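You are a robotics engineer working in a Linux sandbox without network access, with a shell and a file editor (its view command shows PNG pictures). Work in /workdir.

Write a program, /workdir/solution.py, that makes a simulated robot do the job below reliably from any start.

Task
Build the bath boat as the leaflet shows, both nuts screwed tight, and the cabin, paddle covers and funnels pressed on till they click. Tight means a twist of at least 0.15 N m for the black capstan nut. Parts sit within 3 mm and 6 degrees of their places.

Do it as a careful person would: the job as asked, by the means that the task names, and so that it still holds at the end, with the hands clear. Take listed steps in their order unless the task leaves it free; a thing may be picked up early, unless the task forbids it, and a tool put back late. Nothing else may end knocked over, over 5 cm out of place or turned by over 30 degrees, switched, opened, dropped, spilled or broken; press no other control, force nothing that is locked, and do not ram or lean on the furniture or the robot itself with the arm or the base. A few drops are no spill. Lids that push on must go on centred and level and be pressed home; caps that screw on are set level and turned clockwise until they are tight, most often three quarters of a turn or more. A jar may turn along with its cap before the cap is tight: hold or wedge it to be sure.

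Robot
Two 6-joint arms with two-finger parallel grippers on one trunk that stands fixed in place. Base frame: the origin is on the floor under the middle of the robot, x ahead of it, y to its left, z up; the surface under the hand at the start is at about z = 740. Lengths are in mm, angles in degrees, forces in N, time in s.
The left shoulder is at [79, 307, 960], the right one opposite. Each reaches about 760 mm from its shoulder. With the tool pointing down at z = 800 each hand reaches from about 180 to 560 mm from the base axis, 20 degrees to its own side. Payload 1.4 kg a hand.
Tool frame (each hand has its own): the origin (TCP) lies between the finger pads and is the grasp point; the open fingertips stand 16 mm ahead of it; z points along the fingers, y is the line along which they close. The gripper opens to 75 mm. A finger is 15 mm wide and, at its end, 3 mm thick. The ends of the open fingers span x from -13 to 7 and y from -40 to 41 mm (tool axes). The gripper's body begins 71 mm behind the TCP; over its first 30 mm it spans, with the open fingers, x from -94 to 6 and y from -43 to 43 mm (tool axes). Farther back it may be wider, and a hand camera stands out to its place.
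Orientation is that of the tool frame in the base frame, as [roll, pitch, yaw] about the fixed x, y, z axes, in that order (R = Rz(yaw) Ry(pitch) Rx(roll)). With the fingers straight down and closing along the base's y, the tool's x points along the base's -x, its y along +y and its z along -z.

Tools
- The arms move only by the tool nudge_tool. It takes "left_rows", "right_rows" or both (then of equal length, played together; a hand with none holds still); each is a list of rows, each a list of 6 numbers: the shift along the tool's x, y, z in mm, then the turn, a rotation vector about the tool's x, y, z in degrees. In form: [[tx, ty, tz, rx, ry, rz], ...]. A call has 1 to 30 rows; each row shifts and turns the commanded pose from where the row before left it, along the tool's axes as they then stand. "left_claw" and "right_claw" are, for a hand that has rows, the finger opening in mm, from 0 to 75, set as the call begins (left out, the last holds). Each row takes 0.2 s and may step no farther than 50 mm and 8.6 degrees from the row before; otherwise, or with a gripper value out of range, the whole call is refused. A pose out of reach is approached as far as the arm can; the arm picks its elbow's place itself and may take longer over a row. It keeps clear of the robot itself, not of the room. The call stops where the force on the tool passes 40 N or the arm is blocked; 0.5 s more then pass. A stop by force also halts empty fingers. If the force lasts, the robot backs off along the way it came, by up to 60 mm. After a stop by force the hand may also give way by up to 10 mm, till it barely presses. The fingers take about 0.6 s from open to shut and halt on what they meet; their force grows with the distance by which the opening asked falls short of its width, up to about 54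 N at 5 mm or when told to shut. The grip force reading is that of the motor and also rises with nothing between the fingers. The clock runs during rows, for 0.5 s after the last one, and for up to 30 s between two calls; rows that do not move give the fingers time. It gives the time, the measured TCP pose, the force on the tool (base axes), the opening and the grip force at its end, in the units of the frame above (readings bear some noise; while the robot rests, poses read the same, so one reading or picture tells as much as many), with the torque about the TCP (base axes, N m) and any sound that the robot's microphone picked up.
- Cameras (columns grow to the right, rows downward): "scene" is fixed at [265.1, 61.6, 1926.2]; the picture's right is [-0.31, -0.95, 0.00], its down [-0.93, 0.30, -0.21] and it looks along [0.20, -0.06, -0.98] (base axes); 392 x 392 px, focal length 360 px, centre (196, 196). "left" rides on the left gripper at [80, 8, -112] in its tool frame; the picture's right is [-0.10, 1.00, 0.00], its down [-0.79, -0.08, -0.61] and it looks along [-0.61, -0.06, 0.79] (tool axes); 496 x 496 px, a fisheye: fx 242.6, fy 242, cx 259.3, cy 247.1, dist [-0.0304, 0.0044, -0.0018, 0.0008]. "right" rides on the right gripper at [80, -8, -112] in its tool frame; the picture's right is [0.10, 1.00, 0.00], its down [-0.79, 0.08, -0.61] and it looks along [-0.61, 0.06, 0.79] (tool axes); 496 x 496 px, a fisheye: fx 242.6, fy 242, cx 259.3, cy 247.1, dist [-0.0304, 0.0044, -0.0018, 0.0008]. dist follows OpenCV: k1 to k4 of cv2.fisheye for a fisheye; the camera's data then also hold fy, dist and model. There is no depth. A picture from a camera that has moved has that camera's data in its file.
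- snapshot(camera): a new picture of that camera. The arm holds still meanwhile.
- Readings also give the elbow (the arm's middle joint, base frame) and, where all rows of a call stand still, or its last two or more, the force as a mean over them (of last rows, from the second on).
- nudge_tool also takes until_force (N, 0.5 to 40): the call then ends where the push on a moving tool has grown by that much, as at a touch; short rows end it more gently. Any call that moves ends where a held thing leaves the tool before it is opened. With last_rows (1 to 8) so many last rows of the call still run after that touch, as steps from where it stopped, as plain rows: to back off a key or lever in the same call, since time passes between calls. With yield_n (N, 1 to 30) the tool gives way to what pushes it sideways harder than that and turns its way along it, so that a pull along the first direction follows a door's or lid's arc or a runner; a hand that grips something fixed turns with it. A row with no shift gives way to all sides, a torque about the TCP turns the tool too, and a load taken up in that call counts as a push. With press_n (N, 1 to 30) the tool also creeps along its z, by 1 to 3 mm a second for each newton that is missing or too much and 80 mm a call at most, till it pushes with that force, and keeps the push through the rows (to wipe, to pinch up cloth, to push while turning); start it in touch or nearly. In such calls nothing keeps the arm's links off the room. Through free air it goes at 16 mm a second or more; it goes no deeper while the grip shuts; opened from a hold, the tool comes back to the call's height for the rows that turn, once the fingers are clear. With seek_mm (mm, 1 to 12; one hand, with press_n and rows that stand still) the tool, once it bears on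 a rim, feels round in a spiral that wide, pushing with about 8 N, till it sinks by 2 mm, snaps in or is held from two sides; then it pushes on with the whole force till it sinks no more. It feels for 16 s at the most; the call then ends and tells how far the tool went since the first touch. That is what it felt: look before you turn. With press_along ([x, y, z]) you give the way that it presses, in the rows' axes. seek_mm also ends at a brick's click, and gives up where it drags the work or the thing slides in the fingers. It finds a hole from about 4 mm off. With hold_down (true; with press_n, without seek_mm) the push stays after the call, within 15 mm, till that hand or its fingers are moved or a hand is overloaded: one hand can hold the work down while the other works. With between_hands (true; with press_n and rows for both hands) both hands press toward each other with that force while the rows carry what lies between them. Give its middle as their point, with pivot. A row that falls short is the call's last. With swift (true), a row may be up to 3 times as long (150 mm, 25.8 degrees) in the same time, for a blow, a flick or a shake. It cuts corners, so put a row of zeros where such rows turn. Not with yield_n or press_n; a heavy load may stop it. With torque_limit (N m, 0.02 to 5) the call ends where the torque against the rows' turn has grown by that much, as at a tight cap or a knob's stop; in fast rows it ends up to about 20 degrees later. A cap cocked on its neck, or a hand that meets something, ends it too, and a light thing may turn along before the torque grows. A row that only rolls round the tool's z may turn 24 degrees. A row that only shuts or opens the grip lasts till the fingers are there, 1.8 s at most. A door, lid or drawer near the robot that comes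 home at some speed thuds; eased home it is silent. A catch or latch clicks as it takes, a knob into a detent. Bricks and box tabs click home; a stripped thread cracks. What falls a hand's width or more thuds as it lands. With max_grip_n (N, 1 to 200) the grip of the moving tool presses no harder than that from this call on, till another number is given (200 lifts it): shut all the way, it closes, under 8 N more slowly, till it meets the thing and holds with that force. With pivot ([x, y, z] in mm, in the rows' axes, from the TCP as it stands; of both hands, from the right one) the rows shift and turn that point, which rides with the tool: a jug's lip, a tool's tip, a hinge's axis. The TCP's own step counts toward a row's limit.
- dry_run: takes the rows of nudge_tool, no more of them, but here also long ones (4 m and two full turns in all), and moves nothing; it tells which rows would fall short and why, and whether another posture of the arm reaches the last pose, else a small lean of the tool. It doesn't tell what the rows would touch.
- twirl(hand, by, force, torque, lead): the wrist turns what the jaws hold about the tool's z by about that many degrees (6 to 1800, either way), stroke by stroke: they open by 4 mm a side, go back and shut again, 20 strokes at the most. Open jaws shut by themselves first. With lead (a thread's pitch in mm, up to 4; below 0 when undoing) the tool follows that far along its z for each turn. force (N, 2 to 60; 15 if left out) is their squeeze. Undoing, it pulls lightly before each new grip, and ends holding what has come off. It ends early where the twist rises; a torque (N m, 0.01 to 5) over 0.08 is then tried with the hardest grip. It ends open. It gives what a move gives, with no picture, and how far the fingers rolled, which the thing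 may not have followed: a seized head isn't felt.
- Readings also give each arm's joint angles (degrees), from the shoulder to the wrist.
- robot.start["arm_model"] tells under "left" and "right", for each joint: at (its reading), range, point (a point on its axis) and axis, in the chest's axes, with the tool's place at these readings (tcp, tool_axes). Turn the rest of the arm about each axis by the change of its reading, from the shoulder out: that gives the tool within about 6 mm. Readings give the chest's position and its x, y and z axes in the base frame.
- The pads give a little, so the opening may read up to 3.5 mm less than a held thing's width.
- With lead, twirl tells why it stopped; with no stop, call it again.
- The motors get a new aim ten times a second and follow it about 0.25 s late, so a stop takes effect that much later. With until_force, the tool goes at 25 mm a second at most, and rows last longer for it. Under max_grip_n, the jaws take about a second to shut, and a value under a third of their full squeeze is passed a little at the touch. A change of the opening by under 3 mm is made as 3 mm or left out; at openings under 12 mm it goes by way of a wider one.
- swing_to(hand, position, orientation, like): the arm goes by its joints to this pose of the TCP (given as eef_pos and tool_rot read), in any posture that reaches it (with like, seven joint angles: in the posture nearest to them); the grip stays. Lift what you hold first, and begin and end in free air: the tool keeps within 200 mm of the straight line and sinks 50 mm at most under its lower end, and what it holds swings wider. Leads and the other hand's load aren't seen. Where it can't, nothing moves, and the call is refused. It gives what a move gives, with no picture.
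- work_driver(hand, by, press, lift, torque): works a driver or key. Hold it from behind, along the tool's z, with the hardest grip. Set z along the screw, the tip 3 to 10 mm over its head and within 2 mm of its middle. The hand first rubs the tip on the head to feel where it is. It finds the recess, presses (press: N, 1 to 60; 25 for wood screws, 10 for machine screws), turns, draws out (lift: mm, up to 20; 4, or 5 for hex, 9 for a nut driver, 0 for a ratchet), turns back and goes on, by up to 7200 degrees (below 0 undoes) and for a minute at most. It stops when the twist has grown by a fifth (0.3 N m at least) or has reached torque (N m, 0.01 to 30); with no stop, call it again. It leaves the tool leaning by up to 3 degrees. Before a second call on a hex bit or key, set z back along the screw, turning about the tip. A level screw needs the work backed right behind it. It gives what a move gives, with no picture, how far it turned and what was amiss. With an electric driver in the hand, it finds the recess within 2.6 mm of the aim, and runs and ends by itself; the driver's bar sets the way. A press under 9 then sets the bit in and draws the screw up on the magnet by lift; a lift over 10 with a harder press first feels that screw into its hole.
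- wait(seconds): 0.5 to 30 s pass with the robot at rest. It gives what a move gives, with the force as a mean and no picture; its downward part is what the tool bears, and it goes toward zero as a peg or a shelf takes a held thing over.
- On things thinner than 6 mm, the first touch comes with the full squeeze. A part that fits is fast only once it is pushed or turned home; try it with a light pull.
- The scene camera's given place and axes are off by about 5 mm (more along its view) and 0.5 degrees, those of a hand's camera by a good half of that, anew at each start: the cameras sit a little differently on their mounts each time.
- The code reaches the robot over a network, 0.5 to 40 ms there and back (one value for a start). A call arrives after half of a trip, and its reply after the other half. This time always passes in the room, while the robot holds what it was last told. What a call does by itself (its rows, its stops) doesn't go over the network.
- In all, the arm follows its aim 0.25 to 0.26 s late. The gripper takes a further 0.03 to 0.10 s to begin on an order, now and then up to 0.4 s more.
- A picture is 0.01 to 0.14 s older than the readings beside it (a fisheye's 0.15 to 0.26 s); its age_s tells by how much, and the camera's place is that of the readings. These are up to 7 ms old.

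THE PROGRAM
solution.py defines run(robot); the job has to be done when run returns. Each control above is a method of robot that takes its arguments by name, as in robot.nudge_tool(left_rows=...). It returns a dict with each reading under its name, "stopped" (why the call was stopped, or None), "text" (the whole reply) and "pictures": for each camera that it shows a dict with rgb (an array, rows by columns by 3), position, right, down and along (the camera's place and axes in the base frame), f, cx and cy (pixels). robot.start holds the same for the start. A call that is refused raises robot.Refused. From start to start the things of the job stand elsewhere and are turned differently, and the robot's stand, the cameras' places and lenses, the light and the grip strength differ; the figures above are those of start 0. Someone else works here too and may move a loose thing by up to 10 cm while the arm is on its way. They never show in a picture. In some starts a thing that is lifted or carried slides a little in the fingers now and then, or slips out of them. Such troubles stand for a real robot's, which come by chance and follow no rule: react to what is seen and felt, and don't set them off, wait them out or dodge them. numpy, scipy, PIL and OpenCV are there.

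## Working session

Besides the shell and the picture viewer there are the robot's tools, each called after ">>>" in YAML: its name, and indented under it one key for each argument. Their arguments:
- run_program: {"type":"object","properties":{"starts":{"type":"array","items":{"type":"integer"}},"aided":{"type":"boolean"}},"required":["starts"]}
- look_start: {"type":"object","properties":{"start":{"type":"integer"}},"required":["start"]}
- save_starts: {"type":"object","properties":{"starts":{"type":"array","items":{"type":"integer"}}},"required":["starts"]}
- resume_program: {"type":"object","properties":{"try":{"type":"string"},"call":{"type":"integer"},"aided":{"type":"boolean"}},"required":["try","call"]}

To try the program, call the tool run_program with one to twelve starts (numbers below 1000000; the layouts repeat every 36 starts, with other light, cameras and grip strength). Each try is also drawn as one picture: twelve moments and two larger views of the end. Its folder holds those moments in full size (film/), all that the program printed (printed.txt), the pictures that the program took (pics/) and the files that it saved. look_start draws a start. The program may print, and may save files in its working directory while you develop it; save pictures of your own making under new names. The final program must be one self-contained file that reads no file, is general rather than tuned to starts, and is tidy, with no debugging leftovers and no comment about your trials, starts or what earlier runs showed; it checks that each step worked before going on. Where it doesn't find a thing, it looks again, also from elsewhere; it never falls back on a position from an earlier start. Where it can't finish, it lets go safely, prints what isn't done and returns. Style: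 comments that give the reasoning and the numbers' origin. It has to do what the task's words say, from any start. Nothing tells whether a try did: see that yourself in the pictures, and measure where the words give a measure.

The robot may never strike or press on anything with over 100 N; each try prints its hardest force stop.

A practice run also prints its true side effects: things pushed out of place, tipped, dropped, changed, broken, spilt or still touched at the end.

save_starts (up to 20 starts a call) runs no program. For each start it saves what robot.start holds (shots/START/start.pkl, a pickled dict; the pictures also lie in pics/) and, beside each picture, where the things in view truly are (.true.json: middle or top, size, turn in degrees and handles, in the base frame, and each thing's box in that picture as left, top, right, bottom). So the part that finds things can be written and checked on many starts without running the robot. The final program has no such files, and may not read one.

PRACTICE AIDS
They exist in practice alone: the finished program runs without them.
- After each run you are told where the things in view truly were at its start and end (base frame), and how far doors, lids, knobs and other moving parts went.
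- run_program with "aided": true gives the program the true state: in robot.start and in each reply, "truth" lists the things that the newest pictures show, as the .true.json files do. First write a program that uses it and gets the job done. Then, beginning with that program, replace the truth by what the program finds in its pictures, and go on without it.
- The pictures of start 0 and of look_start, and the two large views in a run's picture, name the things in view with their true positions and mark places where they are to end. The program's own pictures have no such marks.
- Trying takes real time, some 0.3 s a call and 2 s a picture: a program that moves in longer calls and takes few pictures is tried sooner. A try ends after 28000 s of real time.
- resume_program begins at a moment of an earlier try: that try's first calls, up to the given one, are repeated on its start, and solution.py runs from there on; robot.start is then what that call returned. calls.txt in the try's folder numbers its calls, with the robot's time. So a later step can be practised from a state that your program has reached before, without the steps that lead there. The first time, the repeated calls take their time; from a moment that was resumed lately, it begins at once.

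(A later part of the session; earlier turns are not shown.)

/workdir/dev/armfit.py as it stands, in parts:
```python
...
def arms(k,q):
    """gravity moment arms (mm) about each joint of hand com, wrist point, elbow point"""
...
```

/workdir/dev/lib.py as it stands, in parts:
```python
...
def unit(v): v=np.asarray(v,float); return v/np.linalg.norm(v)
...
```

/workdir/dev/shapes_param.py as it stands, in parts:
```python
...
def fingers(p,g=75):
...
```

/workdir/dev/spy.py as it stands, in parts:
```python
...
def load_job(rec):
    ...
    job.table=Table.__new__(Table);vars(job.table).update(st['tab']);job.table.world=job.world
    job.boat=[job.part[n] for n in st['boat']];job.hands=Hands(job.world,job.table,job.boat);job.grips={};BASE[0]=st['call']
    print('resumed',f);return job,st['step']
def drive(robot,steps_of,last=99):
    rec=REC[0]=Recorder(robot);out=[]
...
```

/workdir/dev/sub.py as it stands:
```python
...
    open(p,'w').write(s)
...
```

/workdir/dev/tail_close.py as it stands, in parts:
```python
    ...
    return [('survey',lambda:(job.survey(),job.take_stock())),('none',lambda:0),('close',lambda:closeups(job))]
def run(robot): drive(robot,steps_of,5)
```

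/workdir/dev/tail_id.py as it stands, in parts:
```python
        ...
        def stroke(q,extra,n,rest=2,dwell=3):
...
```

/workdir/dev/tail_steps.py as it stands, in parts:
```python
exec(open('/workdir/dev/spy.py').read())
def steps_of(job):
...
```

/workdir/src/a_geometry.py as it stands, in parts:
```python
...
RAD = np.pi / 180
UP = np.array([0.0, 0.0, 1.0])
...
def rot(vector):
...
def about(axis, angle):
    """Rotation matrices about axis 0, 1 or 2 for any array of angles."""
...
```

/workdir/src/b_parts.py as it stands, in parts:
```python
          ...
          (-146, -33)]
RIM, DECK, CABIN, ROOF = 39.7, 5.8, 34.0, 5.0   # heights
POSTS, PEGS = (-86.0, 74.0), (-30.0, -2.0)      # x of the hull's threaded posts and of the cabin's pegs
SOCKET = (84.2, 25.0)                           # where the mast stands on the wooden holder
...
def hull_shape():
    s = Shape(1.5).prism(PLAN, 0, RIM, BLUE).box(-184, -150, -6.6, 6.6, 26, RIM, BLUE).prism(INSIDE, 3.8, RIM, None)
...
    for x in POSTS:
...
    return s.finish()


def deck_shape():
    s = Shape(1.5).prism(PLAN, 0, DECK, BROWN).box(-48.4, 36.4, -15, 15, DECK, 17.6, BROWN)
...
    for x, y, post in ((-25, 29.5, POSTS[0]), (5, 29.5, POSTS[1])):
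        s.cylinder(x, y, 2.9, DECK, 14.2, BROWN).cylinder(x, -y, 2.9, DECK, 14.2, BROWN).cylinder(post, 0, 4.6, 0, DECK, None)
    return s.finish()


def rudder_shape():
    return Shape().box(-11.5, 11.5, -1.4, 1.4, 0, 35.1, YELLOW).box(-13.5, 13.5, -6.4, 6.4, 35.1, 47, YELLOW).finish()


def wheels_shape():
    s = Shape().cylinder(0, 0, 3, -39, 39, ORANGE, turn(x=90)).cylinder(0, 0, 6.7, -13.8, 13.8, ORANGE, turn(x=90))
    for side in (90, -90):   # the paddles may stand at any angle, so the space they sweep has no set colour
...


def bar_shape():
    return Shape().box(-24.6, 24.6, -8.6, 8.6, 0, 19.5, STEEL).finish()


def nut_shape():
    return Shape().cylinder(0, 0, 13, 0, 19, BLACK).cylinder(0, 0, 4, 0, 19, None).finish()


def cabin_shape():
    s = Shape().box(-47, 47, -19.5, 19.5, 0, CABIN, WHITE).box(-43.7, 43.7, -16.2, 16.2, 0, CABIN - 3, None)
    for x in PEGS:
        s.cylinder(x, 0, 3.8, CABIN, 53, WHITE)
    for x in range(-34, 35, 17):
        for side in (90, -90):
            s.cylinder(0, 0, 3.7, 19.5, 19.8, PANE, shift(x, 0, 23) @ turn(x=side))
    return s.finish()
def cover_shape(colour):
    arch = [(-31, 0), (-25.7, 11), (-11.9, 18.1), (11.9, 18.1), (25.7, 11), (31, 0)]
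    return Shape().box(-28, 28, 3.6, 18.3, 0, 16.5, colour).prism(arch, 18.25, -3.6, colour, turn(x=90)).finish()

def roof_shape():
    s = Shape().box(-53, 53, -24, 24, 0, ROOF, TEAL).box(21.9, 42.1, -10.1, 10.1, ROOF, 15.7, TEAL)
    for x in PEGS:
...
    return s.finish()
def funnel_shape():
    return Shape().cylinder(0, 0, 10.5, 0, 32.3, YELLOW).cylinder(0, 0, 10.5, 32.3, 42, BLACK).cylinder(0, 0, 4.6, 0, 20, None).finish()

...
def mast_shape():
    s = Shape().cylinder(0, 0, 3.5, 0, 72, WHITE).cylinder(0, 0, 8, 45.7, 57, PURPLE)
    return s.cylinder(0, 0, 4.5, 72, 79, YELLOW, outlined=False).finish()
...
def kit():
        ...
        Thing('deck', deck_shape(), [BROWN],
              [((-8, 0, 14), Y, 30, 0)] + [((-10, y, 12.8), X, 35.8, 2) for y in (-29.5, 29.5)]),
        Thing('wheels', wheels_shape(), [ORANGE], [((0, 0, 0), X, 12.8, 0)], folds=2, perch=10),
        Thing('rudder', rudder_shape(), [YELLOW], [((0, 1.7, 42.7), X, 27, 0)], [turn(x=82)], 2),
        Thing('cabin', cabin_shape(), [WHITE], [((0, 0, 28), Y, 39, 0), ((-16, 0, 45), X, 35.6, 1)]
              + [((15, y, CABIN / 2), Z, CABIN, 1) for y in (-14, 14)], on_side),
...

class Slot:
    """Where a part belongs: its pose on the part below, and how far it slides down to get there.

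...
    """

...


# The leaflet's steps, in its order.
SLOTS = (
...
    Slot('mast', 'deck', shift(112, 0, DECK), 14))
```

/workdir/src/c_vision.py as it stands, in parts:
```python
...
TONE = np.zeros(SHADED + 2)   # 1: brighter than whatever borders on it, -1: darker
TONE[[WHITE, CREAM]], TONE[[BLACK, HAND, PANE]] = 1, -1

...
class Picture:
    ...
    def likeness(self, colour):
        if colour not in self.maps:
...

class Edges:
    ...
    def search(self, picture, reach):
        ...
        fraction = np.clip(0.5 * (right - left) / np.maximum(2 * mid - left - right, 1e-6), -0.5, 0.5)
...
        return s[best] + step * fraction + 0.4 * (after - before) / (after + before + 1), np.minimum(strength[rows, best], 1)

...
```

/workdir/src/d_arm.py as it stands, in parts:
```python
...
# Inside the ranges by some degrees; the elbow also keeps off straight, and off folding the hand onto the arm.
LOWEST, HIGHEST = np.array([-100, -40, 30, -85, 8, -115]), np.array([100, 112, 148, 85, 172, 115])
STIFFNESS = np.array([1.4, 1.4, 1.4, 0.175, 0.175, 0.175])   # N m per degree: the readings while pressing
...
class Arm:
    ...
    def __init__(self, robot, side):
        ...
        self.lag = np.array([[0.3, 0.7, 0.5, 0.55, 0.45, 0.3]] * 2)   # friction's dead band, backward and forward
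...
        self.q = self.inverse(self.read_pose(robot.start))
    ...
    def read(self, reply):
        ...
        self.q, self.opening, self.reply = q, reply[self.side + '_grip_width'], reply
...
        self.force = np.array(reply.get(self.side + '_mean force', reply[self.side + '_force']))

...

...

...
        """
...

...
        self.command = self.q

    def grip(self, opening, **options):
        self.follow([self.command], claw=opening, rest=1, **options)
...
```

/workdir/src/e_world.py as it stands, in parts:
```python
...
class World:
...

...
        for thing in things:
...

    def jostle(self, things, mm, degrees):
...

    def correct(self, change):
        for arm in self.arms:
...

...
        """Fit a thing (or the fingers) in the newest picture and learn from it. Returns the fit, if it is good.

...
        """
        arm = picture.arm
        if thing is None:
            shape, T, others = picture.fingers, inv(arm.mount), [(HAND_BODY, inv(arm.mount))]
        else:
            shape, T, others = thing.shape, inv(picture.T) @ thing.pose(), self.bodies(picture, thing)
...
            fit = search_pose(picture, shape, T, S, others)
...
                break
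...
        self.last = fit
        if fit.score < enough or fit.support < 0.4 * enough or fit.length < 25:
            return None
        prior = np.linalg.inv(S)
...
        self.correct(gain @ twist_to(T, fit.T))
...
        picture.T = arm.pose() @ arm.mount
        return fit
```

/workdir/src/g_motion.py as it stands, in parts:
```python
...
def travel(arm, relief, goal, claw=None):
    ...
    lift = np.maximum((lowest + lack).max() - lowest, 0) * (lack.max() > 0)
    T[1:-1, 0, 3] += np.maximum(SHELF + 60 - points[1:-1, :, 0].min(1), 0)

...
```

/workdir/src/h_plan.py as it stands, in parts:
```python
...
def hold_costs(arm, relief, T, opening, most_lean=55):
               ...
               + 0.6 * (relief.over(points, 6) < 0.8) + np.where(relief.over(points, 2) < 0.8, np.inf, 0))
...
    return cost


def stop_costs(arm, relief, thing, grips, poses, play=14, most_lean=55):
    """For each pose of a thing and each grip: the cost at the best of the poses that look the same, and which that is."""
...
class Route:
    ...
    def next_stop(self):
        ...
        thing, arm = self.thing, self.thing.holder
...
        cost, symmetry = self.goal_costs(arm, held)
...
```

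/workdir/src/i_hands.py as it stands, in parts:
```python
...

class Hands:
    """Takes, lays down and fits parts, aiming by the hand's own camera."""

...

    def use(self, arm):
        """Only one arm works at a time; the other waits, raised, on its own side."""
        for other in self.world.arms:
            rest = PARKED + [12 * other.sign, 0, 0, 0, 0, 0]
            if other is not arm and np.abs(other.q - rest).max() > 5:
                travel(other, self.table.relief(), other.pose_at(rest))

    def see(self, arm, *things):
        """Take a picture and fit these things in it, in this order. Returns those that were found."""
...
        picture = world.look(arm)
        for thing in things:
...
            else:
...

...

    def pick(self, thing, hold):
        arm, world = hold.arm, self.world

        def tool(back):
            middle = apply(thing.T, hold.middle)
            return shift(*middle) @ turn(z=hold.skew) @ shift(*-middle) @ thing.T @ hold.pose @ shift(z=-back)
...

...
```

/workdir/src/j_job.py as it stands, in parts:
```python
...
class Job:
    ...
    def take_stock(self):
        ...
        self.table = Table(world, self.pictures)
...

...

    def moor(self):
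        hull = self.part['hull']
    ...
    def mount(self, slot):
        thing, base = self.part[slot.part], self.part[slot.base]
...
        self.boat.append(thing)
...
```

View /workdir/tmp/m.png

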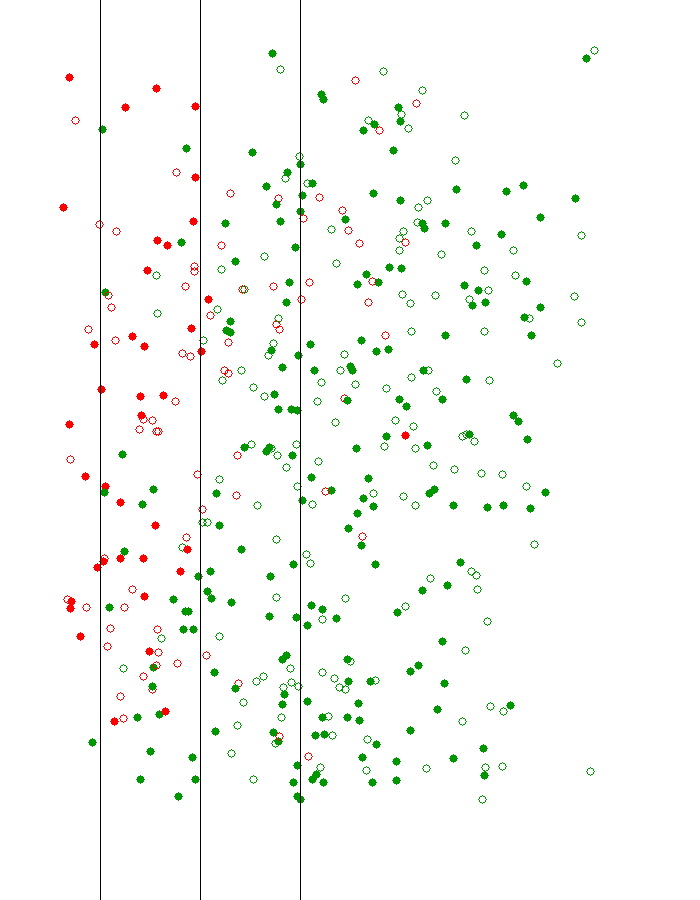

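```bash
cd /workdir && python3 - <<'E'
def sub(p,*pairs):
    s=open(p).read()
    for a,b in pairs:
        assert a in s,(p,a)
        s=s.replace(a,b)
    open(p,'w').write(s)
open('dev/sub.py','w').write('''def sub(p,*pairs):
    p='/workdir/'+p;s=open(p).read()
    for a,b in pairs:
        assert a in s,(p,a)
        s=s.replace(a,b)
    open(p,'w').write(s)
def between(p,a,b,new):
    p='/workdir/'+p;s=open(p).read();i=s.index(a);j=s.index(b,i) if b else len(s)
    open(p,'w').write(s[:i]+new+s[j:])
''')
sub('src/b_parts.py',
("RIM, DECK, CABIN, ROOF = 38.4, 4.5, 35.0, 4.6 ","RIM, DECK, CABIN, ROOF = 39.7, 5.8, 34.0, 5.0 "),
("(-31.0, -3.0) ","(-30.0, -2.0) "),
("box(-184, -150, -6.7, 6.7, 26, RIM, BLUE).prism(INSIDE, 3.2, RIM, None)","box(-184, -150, -6.6, 6.6, 26, RIM, BLUE).prism(INSIDE, 3.8, RIM, None)"),
("s.box(-178, -154, -2.5, 2.5, 26, RIM, None).box(-14, -6, 33, 37, 26.2, RIM, None).box(-14, -6, -37, -33, 26.2, RIM, None)","s.box(-178.3, -153.7, -2.7, 2.7, 26, RIM, None)\n    s.box(-13.8, -6.2, 33, 37, 27.7, RIM, None).box(-13.8, -6.2, -37, -33, 27.7, RIM, None)"),
("s.box(2.7, 60, -12.7, 12.7, 3.2, 8.6, BLUE).box(5.5, 57.2, -9.9, 9.9, 3.2, 8.6, None)","s.box(2.7, 59.3, -12.3, 12.3, 3.8, 9.8, BLUE).box(5.2, 56.8, -9.8, 9.8, 3.8, 9.8, None)"),
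("s.cylinder(x, 0, 6.8, 3.2, 37.8, BLUE).cylinder(x, 0, 3.6, 37.8, 59.2, BLUE)","s.cylinder(x, 0, 6.9, 3.8, 38.9, BLUE).cylinder(x, 0, 3.8, 38.9, 60, BLUE)"),
("box(-47, 37, -15, 15, DECK, 17, BROWN).cylinder(-127, 0, 5.2, DECK, 19.3, BROWN)","box(-48.4, 36.4, -15, 15, DECK, 17.6, BROWN)\n    s.cylinder(-127, 0, 5.4, DECK, 20.7, BROWN)"),
("s.cylinder(112, 0, 7.3, DECK, 18.5, BROWN).cylinder(112, 0, 4.1, DECK, 18.5, None)","s.cylinder(112, 0, 7.4, DECK, 19.6, BROWN).cylinder(112, 0, 4.1, DECK, 19.6, None)"),
("((-25.2, 29.3, POSTS[0]), (4.8, 29.3, POSTS[1]))","((-25, 29.5, POSTS[0]), (5, 29.5, POSTS[1]))"),
("2.6, DECK, 13.1","2.9, DECK, 14.2"),("cylinder(post, 0, 4.3,","cylinder(post, 0, 4.6,"),
("box(-11.4, 11.4, -1.5, 1.5, 0, 35.3, YELLOW).box(-13.5, 13.5, -6.5, 6.5, 35.3, 47, YELLOW)","box(-11.5, 11.5, -1.4, 1.4, 0, 35.1, YELLOW).box(-13.5, 13.5, -6.4, 6.4, 35.1, 47, YELLOW)"),
("cylinder(0, 0, 6.4, -14.2, 14.2,","cylinder(0, 0, 6.7, -13.8, 13.8,"),
("box(-25, 25, -8.8, 8.8, 0, 19.6, STEEL)","box(-24.6, 24.6, -8.6, 8.6, 0, 19.5, STEEL)"),
("cylinder(0, 0, 4.3, 0, 19, None)","cylinder(0, 0, 4, 0, 19, None)"),
("box(-44, 44, -16.5, 16.5,","box(-43.7, 43.7, -16.2, 16.2,"),("s.cylinder(x, 0, 3.7, CABIN","s.cylinder(x, 0, 3.8, CABIN"),("shift(x, 0, 23.1)","shift(x, 0, 23)"),
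("(-25.6, 10.9), (-12.1, 17.9), (12.1, 17.9), (25.6, 10.9)","(-25.7, 11), (-11.9, 18.1), (11.9, 18.1), (25.7, 11)"),
("box(-28, 28, 3.2, 18.3, 0, 16.4, colour).prism(arch, 18.25, -3.2,","box(-28, 28, 3.6, 18.3, 0, 16.5, colour).prism(arch, 18.25, -3.6,"),
("box(21.6, 41.6, -10.2, 10.2, ROOF, 15.4, TEAL)","box(21.9, 42.1, -10.1, 10.1, ROOF, 15.7, TEAL)"),
("s.cylinder(x, 0, 4.3, 0, ROOF, None)","s.cylinder(x - 1, 0, 4.6, 0, ROOF, None)"),
("10.6, 0, 32.4, YELLOW).cylinder(0, 0, 10.6, 32.4,","10.5, 0, 32.3, YELLOW).cylinder(0, 0, 10.5, 32.3,"),
("cylinder(0, 0, 3.6, 0, 72","cylinder(0, 0, 3.5, 0, 72"),
("[((-8, 0, 13), Y, 30, 0)] + [((-10.2, y, 11.8), X, 35.2, 2) for y in (-29.3, 29.3)]","[((-8, 0, 14), Y, 30, 0)] + [((-10, y, 12.8), X, 35.8, 2) for y in (-29.5, 29.5)]"),
("((-17, 0, 45), X, 35.4, 1)","((-16, 0, 45), X, 35.6, 1)"))
s=open('src/b_parts.py').read();i=s.index('class Slot:')
open('src/b_parts.py','w').write(s[:i]+'''class Slot:
    """Where a part belongs: its pose on the part below, and how far it slides down to get there.

    A part that clicks has a spot to press on, right over what it clicks onto.
    """

    def __init__(self, part, base, T, depth, spot=None):
        self.part, self.base, self.T, self.depth, self.spot = part, base, T, depth, spot
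        self.threaded = 'nut' in part


# The leaflet's steps, in its order.
SLOTS = (
    Slot('rudder', 'hull', shift(-166, 0, RIM - 34.6), 34.6),
    Slot('wheels', 'hull', shift(-10, 0, 30.8), 10),
    Slot('ballast bar', 'hull', shift(31, 0, 3.8), 6),
    Slot('deck', 'hull', shift(z=RIM), 20.3),
    Slot('first nut', 'hull', shift(POSTS[0], 0, RIM + DECK), 14.5),
    Slot('second nut', 'hull', shift(POSTS[1], 0, RIM + DECK), 14.5),
    Slot('cabin', 'deck', shift(-6, 0, DECK), 12, (11, 0, CABIN)),
    Slot('green cover', 'deck', shift(-10, -40.4, DECK), 8.7, (0, 10, 16.5)),
    Slot('red cover', 'deck', shift(-10, 40.4, DECK) @ turn(z=180), 8.7, (0, 10, 16.5)),
    Slot('roof', 'cabin', shift(1, 0, CABIN), 19),
    Slot('first funnel', 'cabin', shift(PEGS[0], 0, CABIN + ROOF), 14, (0, 0, 42)),
    Slot('second funnel', 'cabin', shift(PEGS[1], 0, CABIN + ROOF), 14, (0, 0, 42)),
    Slot('wheelhouse', 'roof', shift(32, 0, ROOF), 11),
    Slot('life ring', 'deck', shift(-127, 0, DECK), 13),
    Slot('mast', 'deck', shift(112, 0, DECK), 14))
''')
sub('src/c_vision.py',
("TONE[list(PALE)], TONE","TONE[[WHITE, CREAM]], TONE"),
('''            if 'chroma' not in self.maps:
                self.maps['chroma'] = chroma(cv2.GaussianBlur(self.rgb, (0, 0), 0.7))
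            self.maps[colour] = likeness(self.maps['chroma'], colour).astype(np.float32)
        return self.maps[colour]''','''            self.maps[colour] = (255 * likeness(chroma(cv2.GaussianBlur(self.rgb, (0, 0), 0.7)), colour)).astype(np.uint8)
        return self.maps[colour] / np.float32(255)'''),
('''        return s[best] + step * fraction, np.minimum''','''        # Light bleeds into the dark side of an edge: by 0.4 px at full contrast, as parts of known size show.
        before, after = before[rows, best].mean(1), after[rows, best].mean(1)
        return s[best] + step * fraction + 0.4 * (after - before) / (after + before + 1), np.minimum'''))
import sys;sys.path.insert(0,'dev')
from sub import *
between('src/e_world.py','    def jostle(','    def correct(','''    def sliding(self, things, mm, degrees):
        """The covariance of these things having slid as one: on the table, or between the fingers."""
        first, G = things[0], np.zeros((len(self.P), 6))
        pivot = first.holder.pinch if first.holder else first.middle()
        spread = np.repeat([mm, degrees], 3) * ([1, 0.1, 1, 0.15, 1, 0.15] if first.holder else [1, 1, 0, 0, 0, 1])
        for thing in things:
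            G[thing.states] = lever(thing.T[:3, 3] - pivot) * spread
        return G @ G.T

    def jostle(self, things, mm, degrees):
        self.P += self.sliding(things, mm, degrees)

''')
between('src/e_world.py','    def observe(',None,'''    def observe(self, picture, thing=None, enough=0.5, upsets=()):
        """Fit a thing (or the fingers) in the newest picture and learn from it. Returns the fit, if it is good.

        upsets are the covariances of mishaps; one is believed only if it makes for a clearly better fit.
        """
        arm = picture.arm
        if thing is None:
            shape, T, others = picture.fingers, inv(arm.mount), [(HAND_BODY, inv(arm.mount))]
        else:
            shape, T, others = thing.shape, inv(picture.T) @ thing.pose(), self.bodies(picture, thing)
        H, options = self.sensitivity(arm, thing, T), []
        for k, upset in enumerate((0, *upsets)):
            S = H @ (self.P + upset) @ H.T + np.diag(self.FIT_ERROR ** 2)
            fit = search_pose(picture, shape, T, S, others)
            options.append((fit.score + 0.5 * fit.support - 0.1 * k, fit, S, self.P + upset))
            if fit.score > 0.7 and fit.support > 0.55:
                break
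        _, fit, S, P = max(options, key=lambda option: option[0])
        self.last = fit
        if fit.score < enough or fit.support < 0.4 * enough or fit.length < 25:
            return None
        prior = np.linalg.inv(S)
        gain = P @ H.T @ prior
        self.correct(gain @ twist_to(T, fit.T))
        P = P - gain @ (S - np.linalg.inv(prior + fit.information)) @ gain.T
        self.P = (P + P.T) / 2
        picture.T = arm.pose() @ arm.mount
        return fit
''')
between('src/d_arm.py','    def press(','    def grip(','''    def push(self, start, force):
        """From the command at which the tool touched, wind up the joints' springs to a force straight down.

        A command that merely went deeper would push sideways as well, since the wrist is the softest.
        """
        torque = self.jacobian(self.q, apply(self.forward(self.q), (0, 0, 16)))[2] / RAD * -force / 1000
        self.follow(list(np.linspace(self.command, start + torque / STIFFNESS, 5)[1:]))

    def twirl(self, **options):
        self.read(self.robot.twirl(hand=self.side, **options))
        self.command = self.q

''')
sub('src/d_arm.py',("np.array([-100, -40, 22, -85","np.array([-100, -40, 30, -85"),
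("self.play, self.travelled, self.held, self.heard = 0.0, 0.0, None, ''","self.play, self.travelled, self.clicks = 0.0, 0.0, 0\n        self.held, self.pinch, self.span, self.planned = None, None, None, None\n        self.aimed, self.failed = None, []   # the pose at which it works now, and those at which that went wrong"),
("        self.force = np","        self.clicks += 'click' in reply.get('text', '')\n        self.force = np"))
between('src/i_hands.py','class Hands:',None,'''class Hands:
    """Takes, lays down and fits parts, aiming by the hand's own camera."""

    def __init__(self, world, table, boat):
        self.world, self.table, self.boat = world, table, boat

    def use(self, arm):
        """Only one arm works at a time; the other waits, raised, on its own side."""
        for other in self.world.arms:
            rest = PARKED + [12 * other.sign, 0, 0, 0, 0, 0]
            if other is not arm and np.abs(other.q - rest).max() > 5:
                travel(other, self.table.relief(), other.pose_at(rest))

    def see(self, arm, *things):
        """Take a picture and fit these things in it, in this order. Returns those that were found."""
        world, found = self.world, []
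        picture = world.look(arm)
        for thing in things:
            if thing.holder:
                world.jostle([thing], 0.15, 0.3)
                upsets = [world.sliding([thing], 3, 8)]
            elif thing not in self.boat:
                upsets = [world.sliding([thing], 8, 10)]
            else:
                upsets = [] if set(found) & set(self.boat) else [world.sliding(self.boat, 8, 4)]
            if world.observe(picture, thing, 0.33, upsets):
                found.append(thing)
        return found

    def landmarks(self, base):
        """The big parts of the boat, from the bottom up to the base."""
        return [thing for thing in self.boat if thing is base or thing.name in ('hull', 'deck', 'roof')]

    def pick(self, thing, hold):
        arm, world = hold.arm, self.world

        def tool(back):
            middle = apply(thing.T, hold.middle)
            return shift(*middle) @ turn(z=hold.skew) @ shift(*-middle) @ thing.T @ hold.pose @ shift(z=-back)
        self.use(arm)
        arm.aimed = tool(0)
        travel(arm, self.table.relief(), tool(BACK_OFF), hold.width + 16 + abs(hold.skew) / 3)
        for back in (BACK_OFF, 18):
            arm.settle(tool(back), back / 5, turn_tolerance=3)
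            world.jostle([thing], 1.5, 1.5)
            if not self.see(arm, thing):
                raise Setback(f'the {thing.name} is not where it was')
        arm.settle(tool(0), 1.2, turn_tolerance=1.5, tries=3)
        T = inv(arm.pose()) @ thing.T
        arm.grip(0, max_grip_n=SQUEEZE)
        if not hold.width - 5 < arm.opening < hold.width + 2 + abs(hold.skew) / 3:
            raise Setback(f'the fingers missed the {thing.name}')
        # The fingers centre the pinch between them and turn it square to themselves.
        middle = apply(T, hold.middle)
        closing = T[:3, :3] @ hold.pose[:3, 1]
        square = frame(rot(unit(np.cross(closing, [0, 1, 0])) * angle_between(closing, [0, 1, 0])))
        pinch = middle * [1, 0, 1]
        world.place(thing, shift(*pinch) @ square @ shift(*-middle) @ T, [1.5, 0.5, 1, 1.5, 3, 1.5], arm, pinch)
        arm.held, arm.pinch, arm.span, arm.planned = thing, pinch, arm.opening, hold.pose
        arm.step_to(raised(arm.pose(), 35), learn=False, speed=0.2)
        self.see(arm, thing)

    def release(self, arm, play):
        thing = arm.held
        T = thing.pose()
        arm.held = None
        self.world.place(thing, T, LYING)
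        arm.grip(arm.span + 2 + play)
        arm.step_to(arm.pose() @ shift(z=-BACK_OFF), learn=False, speed=0.25)
        arm.swing(arm.command)

    def put_down(self, thing, T):
        arm = thing.holder
        arm.aimed = T @ inv(thing.T)
        travel(arm, self.table.relief(), raised(arm.aimed, 20))
        self.see(arm, thing)
        arm.settle(raised(T, 5) @ inv(thing.T), 2.5, turn_tolerance=2)
        arm.step_to(raised(T, -2.5) @ inv(thing.T), learn=False, speed=0.1)
        self.release(arm, 14)
        self.world.place(thing, laid_flat(thing, thing.T), LYING)
        if not self.see(arm, thing):
            raise Setback(f'the {thing.name} is not where it was put')

    def insert(self, thing, slot, base, symmetry):
        """Slide a held part onto its place.

        The parts have about 0.6 mm of play, and the arm lands as far off from stroke to stroke.
        So it tries with a light touch till the part sinks; rubbing or pressing would drag the boat.
        """
        arm, world = thing.holder, self.world

        def seat():
            return base.T @ slot.T @ symmetry

        def tool(height):
            return raised(seat(), height) @ inv(thing.T)

        def offset():
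            return thing.pose()[:3, 3] - seat()[:3, 3]
        arm.aimed = tool(0)
        travel(arm, self.table.relief(), tool(slot.depth + 15))
        world.jostle(self.boat, 2, 0.7)
        self.see(arm, thing, *self.landmarks(base))
        aims = np.mgrid[-3:3.1:0.25, -3:3.1:0.25].reshape(2, -1).T
        chance, lead = (1 + (aims ** 2).sum(1)) ** -2.0, None   # of the part being truly centred when it seems to be there
        for attempt in range(30):
            aim = aims[np.argmax(chance)]
            new, way = arm.come_down(shift(*aim) @ tool(slot.depth + 3), lead)
            lead = new if lead is None else lead + (new - lead) / min(attempt + 1, 3)
            self.see(arm, thing, *self.landmarks(base))
            print('   hover', aim, offset(), twist_to(seat(), thing.pose())[3:])
            if np.linalg.norm(offset()[:2] - aim) > 1.3:
                continue
            chance *= 1 - 0.6 * np.exp(-0.5 * ((aims - offset()[:2]) ** 2).sum(1) / 0.55 ** 2)
            arm.go_on(offset()[2] - slot.depth + 5.5, way)
            print('   down', offset() - slot.depth * UP, arm.force)
            if offset()[2] < slot.depth - 2.5:
                break
            world.jostle(self.boat, 0.3, 0.1)
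        else:
            raise Setback(f'the {thing.name} does not go on')
        for _ in range(2):
            if offset()[2] > 1.5:
                arm.go_on(offset()[2] + 3, 0)
            print('   home', offset(), arm.force)

    def screw(self, arm, thing, seat):
        for _ in range(3):
            arm.twirl(by=1080, force=20, torque=0.25, lead=1.5)
            print('   twirl', thing.pose()[:3, 3] - seat[:3, 3], [l for l in arm.reply['text'].split('\\n') if not l.startswith(('left_', 'right_', 'chest'))], arm.reply[arm.side + '_torque'])
            self.world.look(arm)
            if arm.reply['stopped']:
                break

    def misfit(self, arm, thing, slot, base):
        """Look at a part on the boat. Returns the twist by which it is off its seat."""
        world = self.world
        seats = base.T @ slot.T @ thing.symmetries
        S = thing.symmetries[np.argmax((seats[:, :3, :3] * thing.T[:3, :3]).sum((1, 2)))]
        world.tie(thing, base, base.T @ slot.T @ S, [0.7, 0.7, 3, 2, 2, 1.5])
        world.jostle(self.boat, 1, 0.4)
        self.see(arm, *[other for other in self.landmarks(base) if other is not thing], thing)
        print('   misfit', twist_to(base.T @ slot.T @ S, thing.T))
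        return twist_to(base.T @ slot.T @ S, thing.T)

    def press(self, thing, spot):
        """Press on a spot with shut fingertips, harder and harder, till it clicks."""
        relief, target = self.table.relief(), apply(thing.T, spot)
        yaw, lean, side = np.mgrid[0:360:15, -15:16:5, -15:16:5].reshape(3, -1)
        T = frame(about(2, yaw) @ about(1, 180 + lean) @ about(0, side), target + 4 * UP) @ shift(z=-16)
        costs = np.array([hold_costs(arm, relief, T, 0) for arm in self.world.arms]) + (lean ** 2 + side ** 2) / 400
        which, k = np.unravel_index(np.argmin(costs), costs.shape)
        arm = self.world.arms[which]

        def tool(height):
            return frame(T[k], apply(thing.T, spot) + height * UP) @ shift(z=-16)
        print('   press', arm.side, yaw[k], lean[k], side[k], costs.min())
        self.use(arm)
        arm.aimed = tool(0)
        travel(arm, relief, tool(25))
        arm.grip(0)
        self.world.jostle(self.boat, 1, 0.4)
        self.see(arm, *self.landmarks(thing))
        lead, way = arm.come_down(tool(3))
        arm.go_on(8, way)
        touch, clicks = arm.command, arm.clicks
        for force in (10, 18, 25, 31, 35):
            arm.push(touch, force)
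            print('   pushed', force, apply(arm.pose(), (0, 0, 16)) - apply(thing.T, spot), arm.force)
            if arm.clicks > clicks:
                break
        arm.push(touch, 0)
        arm.step_to(tool(45), learn=False, speed=0.25)
        return arm
''')
between('src/j_job.py','    def use(','    def moor(','')
sub('src/j_job.py',("                self.use(hold.arm)\n",""),
("        self.hands = Hands(world, self.table)\n        self.boat, self.grips = [part['hull']], {}","        self.boat, self.grips, self.pictures = [part['hull']], {}, []\n        self.hands = Hands(world, self.table, self.boat)"))
between('src/j_job.py','        symmetry = self.fetch(thing, base',None,'''        symmetry = self.fetch(thing, base.T @ slot.T, 3 if slot.threaded else 55)
        arm, hands = thing.holder, self.hands
        hands.insert(thing, slot, base, symmetry)
        if slot.threaded:
            hands.screw(arm, thing, base.T @ slot.T)
        hands.release(arm, 8)
        self.boat.append(thing)
        hands.misfit(arm, thing, slot, base)
        if slot.spot:
            arm = hands.press(thing, slot.spot)
            hands.misfit(arm, thing, slot, base)
''')
sub('src/h_plan.py',
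("        held = SimpleNamespace(poses=inv(thing.T)[None], widths=np.array([arm.opening + 2]), costs=np.zeros(1))",
 "        slid = np.abs(twist_to(arm.planned, inv(thing.T))) > [3, 3, 3, 6, 6, 6]   # the plan's margins allow for less\n        held = SimpleNamespace(poses=(inv(thing.T) if slid.any() else arm.planned)[None], widths=np.array([arm.span]), costs=np.zeros(1))"),
("    return cost\n\n\ndef stop","""    # Within 200 mm of the trunk the robot often refuses a pose.
    cost[k] += (np.maximum(210 - np.minimum(apply(back, BODY_POINTS)[..., 0].min(1), T[k, 0, 3] - 20), 0) / 30) ** 2
    for F in arm.failed:   # within 40 mm and 25 degrees
        cost += 2 * ((np.linalg.norm(T[:, :3, 3] - F[:3, 3], axis=1) < 40) & ((T[:, :3, :3] * F[:3, :3]).sum((1, 2)) > 2.81))
    return cost


def stop"""))
sub('src/g_motion.py',("np.maximum(SHELF + 10 - points","np.maximum(SHELF + 60 - points"))
sub('dev/spy.py',("job.hands=Hands(job.world,job.table);job.boat=[job.part[n] for n in st['boat']]","job.boat=[job.part[n] for n in st['boat']];job.hands=Hands(job.world,job.table,job.boat)"),
(",'wob',arm.wobble[:3])",")"))
sub('dev/tail_steps.py',("steps_of,5","steps_of"))
E
python3 dev/build.py tail_steps
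```

```text
(no output)
```

>>> resume_program:
  try: "019_start9"
  call: 200

```text
start 9: the program ran to its end; ended at 1148 s after 305 calls; force stops 0; side effects: boat red box is still touched; picture: runs/022_start9/film.png
truly, at the start (base frame, mm): blue boat hull middle [424.0, -6.0, 770.0], turned -95.0 degrees; steel ballast bar middle [331.0, -336.0, 750.0], turned -90.0 degrees; orange paddle wheels middle [487.0, -306.0, 774.0], turned -93.0 degrees; yellow rudder middle [414.0, -216.0, 745.0], turned 83.0 degrees; brown boat deck middle [540.0, 34.0, 751.0], turned -92.0 degrees; teal cabin roof middle [598.0, 373.0, 748.0], turned 95.0 degrees; cream wheelhouse middle [401.0, -283.0, 754.0], turned -102.0 degrees; white mast middle [508.0, -391.0, 787.0], turned -93.0 degrees; life ring middle [292.0, -42.0, 745.0], turned 168.0 degrees; black capstan nut middle [351.0, 125.0, 749.0], turned -66.0 degrees; black capstan nut middle [316.0, 332.0, 749.0], turned 11.0 degrees; red paddle cover middle [376.0, 458.0, 749.0], turned 145.0 degrees; green paddle cover middle [296.0, 187.0, 749.0], turned -87.0 degrees; white boat cabin middle [236.0, -236.0, 760.0], turned -71.0 degrees; yellow boat funnel middle [296.0, -148.0, 751.0], turned -62.0 degrees; yellow boat funnel middle [393.0, -432.0, 751.0], turned 2.0 degrees
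truly, at the end (base frame, mm): blue boat hull middle [454.0, -23.0, 770.0], turned -101.0 degrees; orange paddle wheels middle [452.0, -31.0, 771.0], turned -101.0 degrees; yellow rudder middle [482.0, 122.0, 769.0], turned 79.0 degrees; brown boat deck middle [451.0, -41.0, 791.0], turned -101.0 degrees; teal cabin roof middle [598.0, 373.0, 748.0], turned 95.0 degrees; cream wheelhouse middle [401.0, -283.0, 754.0], turned -102.0 degrees; white mast middle [507.0, -391.0, 787.0], turned -92.0 degrees; life ring middle [292.0, -42.0, 745.0], turned 168.0 degrees; black capstan nut middle [467.0, 44.0, 802.0], turned 55.0 degrees; black capstan nut middle [436.0, -113.0, 800.0], turned -44.0 degrees; red paddle cover middle [295.0, 137.0, 779.0], turned 59.0 degrees; green paddle cover middle [413.0, -23.0, 795.0], turned -103.0 degrees; white boat cabin middle [452.0, -35.0, 812.0], turned -101.0 degrees; yellow boat funnel middle [296.0, -148.0, 751.0], turned -62.0 degrees; yellow boat funnel middle [393.0, -432.0, 751.0], turned 2.0 degrees
4:228 5:256 6:286 7:346 8:422 9:477 Setback('no way to put down the red cover')
```

```bash
cd /workdir; cat runs/022_start9/log.txt | cut -c1-330 | head -120
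```

```text
resumed /workdir/runs/019_start9/state3.pkl
== 4 ballast bar call 200
 pick ballast bar right at [ 328. -334.] lean 0 w 17.6 skew 0 cost 0.2 call 200
  #2 see bar 0.55/0.49/232
  #5 see bar 0.52/0.43/200
  #11 see bar 0.63/0.45/143
  held: span 17.8 pinch [ 0.9 -0.2  9.2] planned [0. 0. 8.] turned [ 0.3  0.3 -0.2]
 insert ballast bar lean 0 call 211
  #14 see bar 0.47/0.20/170 hull 0.85/0.56/750
  #16 see bar 0.38/0.29/112 hull 0.80/0.59/797
   hover [0. 0.] [-0.5 -2.  13.6] [-1.  -0.1 -0. ]
  #18 see bar! 0.30/0.26/107 hull 0.79/0.58/751
   hover [0. 0.] [ 0.8 -0.6 12. ] [-0.2 -0.5 -0. ]
   down [ 1.1 -0.1  4.2] [-1.6 -1.   9.4]
  #21 see bar! 0.19/0.26/112 hull 0.78/0.57/766
   hover [0. 0.] [-0.4  0.2 10.5] [0.2 0.3 0.1]
   down [ 0.9  3.3 -3.1] [-0.6 -0.5  5.4]
   home [1.3 3.8 2.5] [-0.9 -1.2 10.1]
   home [1.2 4.  2.1] [-1.7 -2.7 14.3]
  #28 see hull 0.76/0.52/628 bar 0.58/0.24/94
   misfit [ 0.  -0.3 -2.5 -0.4 -0.   0.6]
   cpu 2
== 5 deck call 228
 pick deck left at [536.  35.] lean 30 w 30.0 skew 0 cost 4.3 call 228
  #31 see deck 0.74/0.39/708
  #35 see deck 0.74/0.33/697
  #41 see deck 0.52/0.19/692
  held: span 30.1 pinch [-1.5 -0.1 13.1] planned [-0.   0.  13.5] turned [-0.3 -0.   0.2]
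 insert deck lean 30 call 241
  #43 see deck 0.64/0.36/635 hull! 0.00/0.00/0
  #45 see deck 0.60/0.35/665 hull! 0.00/0.00/0
   hover [0. 0.] [-1.6  2.8 19.9] [0.6 0.6 0.1]
  #47 see deck 0.62/0.31/628 hull! 0.00/0.00/0
   hover [0. 0.] [ 0.2  0.3 23.6] [-0.1 -0.1  0.1]
   down [ 0.7  0.1 -1.7] [-0.8 -0.7  2.3]
  #50 see deck 0.61/0.29/625 hull! 0.00/0.00/0
   hover [ 0.  -0.2] [-0.1 -0.7 22.8] [0.2 0.1 0.1]
   down [-0.1 -0.7 -5.2] [-0.2  0.1 -0.3]
   home [ 0.2 -0.6 -0.7] [-0.2  0.1  0.5]
   home [ 0.2 -0.6 -0.7] [-0.2  0.1  0.5]
  #56 see hull 0.69/0.59/97 deck! 0.54/0.12/786
   misfit [-0. -0.  0.  0.  0.  0.]
   cpu 3
== 6 first nut call 256
 pick first nut left at [348. 126.] lean 0 w 26 skew 0 cost 0.1 call 256
  #58 see nut 0.79/0.75/135
  #61 see nut 0.72/0.64/166
  #67 see nut 0.77/0.57/115
  held: span 25.5 pinch [-1.8 -0.2  9.3] planned [0. 0. 8.] turned [0.2 5.  0. ]
 insert first nut lean 5 call 267
  #71 see nut 0.36/0.38/115 hull 0.72/0.37/41 deck 0.52/0.20/408
  #73 see nut 0.38/0.41/116 hull 0.98/0.92/29 deck 0.48/0.21/419
   hover [0. 0.] [-0.6  0.8 17.4] [ 0.3 -0.1 -0.3]
   down [-0.5 -0.  -4. ] [0.3 0.  0.8]
   home [-0.5  0.4  4.8] [-0.4 -0.6  9.7]
   home [-0.4  0.7  4.2] [ 0.3 -1.2 11.9]
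  #77 {'fingers rolled': 53.0, 'strokes': 2}
   twirl [14.1 -7.2 -3.7] ['t: 488.5', 'fingers rolled: 53.0', 'strokes: 2'] [0.11, 0.1, 0.02]
  #79 {'fingers rolled': 3.0, 'strokes': 3}
   twirl [13.5 -3.7 -5. ] ['t: 558.6', 'fingers rolled: 3.0', 'strokes: 3'] [0.03, -0.03, 0.03]
  #81 {'stopped': 'the arm has no room for the strokes', 'fingers rolled': 3.0, 'strokes': 3}
   twirl [16.7 -1.6 -4.9] ['t: 589.8', 'fingers rolled: 3.0', 'strokes: 3', 'stopped: the arm has no room for the strokes'] [0.04, -0.01, 0.06]
  #86 see hull 0.52/0.27/395 deck! 0.49/0.13/607 nut! 0.21/0.17/140
   misfit [ 0.   0.1 -0.   0.  -0.   0. ]
   cpu 2
== 7 second nut call 286
 pick second nut left at [311. 333.] lean 10 w 26 skew 0 cost 3.3 call 286
  #88 see nut 0.62/0.58/153
  #90 see nut 0.65/0.55/162
  #95 see nut 0.68/0.35/135
  held: span 26.2 pinch [ 1.3 -0.3  8.7] planned [-0.  0.  8.] turned [ 0.1 -2.6 -0. ]
 put second nut at [280.  32.] lean 13 call 295
  #97 see nut 0.70/0.54/135
  #104 see nut 0.65/0.58/153
 pick second nut right at [278.  33.] lean 0 w 26 skew 0 cost 0.1 call 304
  #107 see nut 0.74/0.70/140
  #109 see nut 0.65/0.59/169
  #114 see nut 0.68/0.40/131
  held: span 26.6 pinch [-2.6  0.1  7.4] planned [0. 0. 8.] turned [ 0.3 -3.3  0. ]
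 insert second nut lean 3 call 314
  #117 see nut 0.40/0.36/132 hull! 0.00/0.00/0 deck 0.83/0.47/506
  #119 see nut 0.41/0.39/131 hull! 0.00/0.00/0 deck 0.87/0.70/484
   hover [0. 0.] [ 1.9  4.9 20.6] [ 0.  -0.2  0.8]
  #121 see nut 0.36/0.41/130 hull! 0.00/0.00/0 deck 0.85/0.71/518
   hover [0. 0.] [-0.5 -0.3 17.2] [-0.1  0.3 -0.1]
   down [-0.7 -0.5 -1.9] [-0.6 -0.6  3.4]
  #124 see nut 0.39/0.44/129 hull! 0.00/0.00/0 deck 0.85/0.71/534
   hover [0.2 0. ] [-0.7 -0.2 16.4] [-0.1  0.1 -0. ]
   down [-0.9 -0.3 -1.9] [-1.1 -0.5  3.2]
  #127 see nut 0.37/0.42/129 hull! 0.00/0.00/0 deck 0.84/0.67/508
   hover [0.2 0. ] [ 0.6 -0.4 16.7] [0.  0.2 0.1]
   down [ 0.2 -1.  -2.1] [-0.2 -0.3  2.7]
  #130 see nut 0.37/0.44/130 hull! 0.00/0.00/0 deck 0.86/0.66/524
   hover [0.2 0.2] [-0.2  0.5 17.4] [ 0.1 -0.1  0. ]
   down [ 0.   0.5 -2.1] [-0.7 -0.9  3.8]
  #133 see nut 0.39/0.42/131 hull! 0.00/0.00/0 deck 0.85/0.67/504
   hover [0.2 0.2] [ 0.9  0.3 17.7] [-0.   0.2  0.1]
   down [ 1.3  0.4 -6.2] [-0.   0.3  0.9]
   home [1.2 0.3 5.3] [ 0.2 -0.3  5.7]
   home [1.5 0.6 4.7] [ 0.3 -1.1  9. ]
  #137 {'fingers rolled': 360.0, 'strokes': 3}
   twirl [15.9 -3.2  5.7] ['t: 737.7', 'fingers rolled: 360.0', 'strokes: 3'] [0.05, -0.05, 0.0]
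  #139 {'fingers rolled': 191.0, 'strokes': 3}
   twirl [11.6 -4.6  4.7] ['t: 806.4', 'fingers rolled: 191.0', 'strokes: 3'] [-0.05, 0.03, 0.04]
  #141 {'fingers rolled': 61.0, 'strokes': 2}
   twirl [21.2 -1.9 -2.4] ['t: 872.1', 'fingers rolled: 61.0', 'strokes: 2'] [-0.02, 0.02, 0.02]
  #146 see hull! 0.00/0.00/0 deck 0.48/0.13/667 nut 0.41/0.27/152
   misfit [ 0.4  0.1 -0.2  2.   0.9  0. ]
   cpu 4
== 8 cabin call 346
 pick cabin right at [ 233. -235.] lean 30 w 34.0 skew 0 cost 13.1 call 346
  #148 see cabin 0.61/0.53/664
  #151 see cabin 0.67/0.56/790
  #157 see cabin 0.55/0.36/751
  held: span 33.2 pinch [-0.  -0.2  8.2] planned [0. 0. 8.] turned [ 1.  -0.1  0.1]
 put cabin at [ 520. -184.] lean 30 call 357
  #159 see cabin 0.54/0.42/752
  #168 see cabin 0.74/0.64/671
 pick cabin right at [ 521. -184.] lean 40 w 35.6 skew 0 cost 7.6 call 368
  #170 see cabin 0.43/0.27/376
```

```bash
cd /workdir && cat runs/022_start9/log.txt | cut -c1-200 | tail -n +121 | head -75; cd dev; export OMP_NUM_THREADS=1; python3 lk.py 022_start9 16 21 28:bar 47:deck 56:deck 73 86:first\ nut 146:second\ nut half=130 N=390 cols=4
```

```text
  #173 see cabin 0.53/0.40/61
  #177 see cabin 0.47/0.37/113
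  held: span 35.0 pinch [-1.5 -0.1  8.3] planned [0. 0. 8.] turned [0.2 0.7 0.1]
 put cabin at [ 340. -220.] lean 49 call 377
  #180 see cabin 0.37/0.31/327
  #187 see cabin 0.51/0.40/476
 pick cabin right at [ 343. -221.] lean 10 w 39.0 skew 0 cost 0.5 call 387
  #189 see cabin 0.47/0.36/426
  #191 see cabin 0.58/0.52/500
  #197 see cabin 0.54/0.17/483
  held: span 38.8 pinch [ 2.1 -0.   8.3] planned [0. 0. 8.] turned [ 0.2  0.4 -0.1]
 insert cabin lean 10 call 397
  #199 see cabin 0.54/0.29/585 hull! 0.00/0.00/0 deck 0.52/0.23/462
  #201 see cabin 0.50/0.37/598 hull! 0.00/0.00/0 deck 0.52/0.26/566
   hover [0. 0.] [-1.6 -1.8 14.1] [-0.1  0.2  0.2]
  #203 see cabin 0.46/0.36/598 hull! 0.00/0.00/0 deck 0.55/0.25/548
   hover [0. 0.] [ 0.1  0.3 15.3] [-0.1  0.  -0.1]
   down [ 0.3 -0.  -4.2] [-0.1 -0.4  0.6]
   home [0.6 0.3 0.8] [ 0.7 -0.   3.9]
   home [0.6 0.3 0.8] [ 0.7 -0.   3.9]
  #209 see hull! 0.00/0.00/0 deck 0.66/0.38/618 cabin 0.57/0.35/510
   misfit [-0.2 -0.1  1.5  0.   0.5 -0.1]
   press right 330 0 -5 0.1761873236901511
  #212 see hull 0.74/0.21/128 deck 0.86/0.65/558 cabin 0.65/0.55/700
   pushed 10 [-1.3 -1.3 -1.3] [ 1.4  0.5 15.1]
  #216 {'heard': 'snap'}
   pushed 18 [-2.5 -1.9 -3.3] [ 0.2 -0.7 22. ]
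   pushed 25 [-3.9 -3.1 -5.9] [ 0.2 -0.4 27.5]
   pushed 31 [ -5.4  -3.9 -11.2] [-1.8 -1.1 30.3]
   pushed 35 [ -5.6  -4.  -11.8] [-0.4 -0.3 36.4]
  #222 see hull 0.45/0.17/30 deck 0.82/0.67/471 cabin 0.67/0.53/654
   misfit [ 0.3  0.2  0.3  0.1 -0.6 -0.1]
   cpu 11
== 9 green cover call 422
 pick green cover left at [292. 188.] lean 10 w 56.0 skew 0 cost 7.3 call 422
  #225 see cover 0.84/0.72/242
  #227 see cover 0.90/0.82/370
  #231 see cover 0.85/0.61/297
  held: span 56.0 pinch [-2.4 -0.2  9.5] planned [0. 0. 8.] turned [-0.7 -0.7 -0.2]
 put green cover at [424. 272.] lean 11 call 431
  #233 see cover 0.85/0.79/294
  #239 see cover 0.84/0.74/240
 pick green cover left at [425. 273.] lean 30 w 56.0 skew 0 cost 4.2 call 439
  #241 see cover 0.85/0.70/267
  #243 see cover 0.86/0.77/319
  #247 see cover 0.83/0.59/308
  held: span 55.3 pinch [-0.9 -0.1 10.4] planned [ 0.  0. 11.] turned [ 0.3 -0.2  0.1]
 insert green cover lean 30 call 447
  #249 see cover 0.34/0.30/319 hull 0.92/0.67/359 deck 0.74/0.38/404
  #251 see cover! 0.30/0.25/272 hull 0.96/0.78/345 deck 0.79/0.70/393
   hover [0. 0.] [-0.8  1.1 12.1] [ 0.1 -0.2  0.2]
  #253 see cover 0.35/0.23/271 hull 0.95/0.89/355 deck 0.81/0.67/363
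   hover [0. 0.] [ 0.7  0.3 10.7] [-0.1 -0.1 -0.2]
   down [ 1.3 -0.2 -0.9] [-0.8 -0.1  2.9]
  #256 see cover 0.41/0.25/271 hull 0.95/0.84/348 deck 0.80/0.61/386
   hover [-0.2  0. ] [-0.4 -0.6 10.6] [ 0.1  0.3 -0.2]
   down [-0.5 -0.7 -4.3] [-0.  -0.6  0.5]
   home [ 0.5 -1.8  1.7] [-0.6  0.2  1.8]
   home [ 0.7 -1.7  0.8] [-1.9  0.5  5. ]
  #263 see hull 0.95/0.85/390 deck 0.84/0.80/345 cover 0.50/0.30/242
   misfit [ 0.3 -0.   1.3  0.1 -0.4 -1.4]
   press right 75 0 5 0.21248191690576834
  #267 see hull! 0.00/0.00/0 deck 0.75/0.55/385 cover 0.68/0.55/236
   pushed 10 [-1.  -0.7 -0.4] [ 0.4  0.2 13. ]
  #271 {'heard': 'snap'}
   pushed 18 [-1.6 -1.2 -2.5] [-0.4 -0.2 21.4]
   pushed 25 [-2.9 -1.9 -4.5] [-1.  -0.8 27.8]
   pushed 31 [ -4.7  -3.4 -10.2] [-0.4 -0.5 31.4]
   pushed 35 [ -4.7  -3.3 -10.6] [ 0.4  0.9 36.5]
  #277 see hull! 0.00/0.00/0 deck 0.81/0.68/547 cover 0.62/0.31/249
   misfit [-0.5  0.5  1.2 -0.6 -0.1 -1.6]
   cpu 4
== 10 red cover call 477
 pick red cover left at [371. 460.] lean 0 w 36.5 skew 0 cost 5.0 call 477
  #280 see cover 0.89/0.86/290
```

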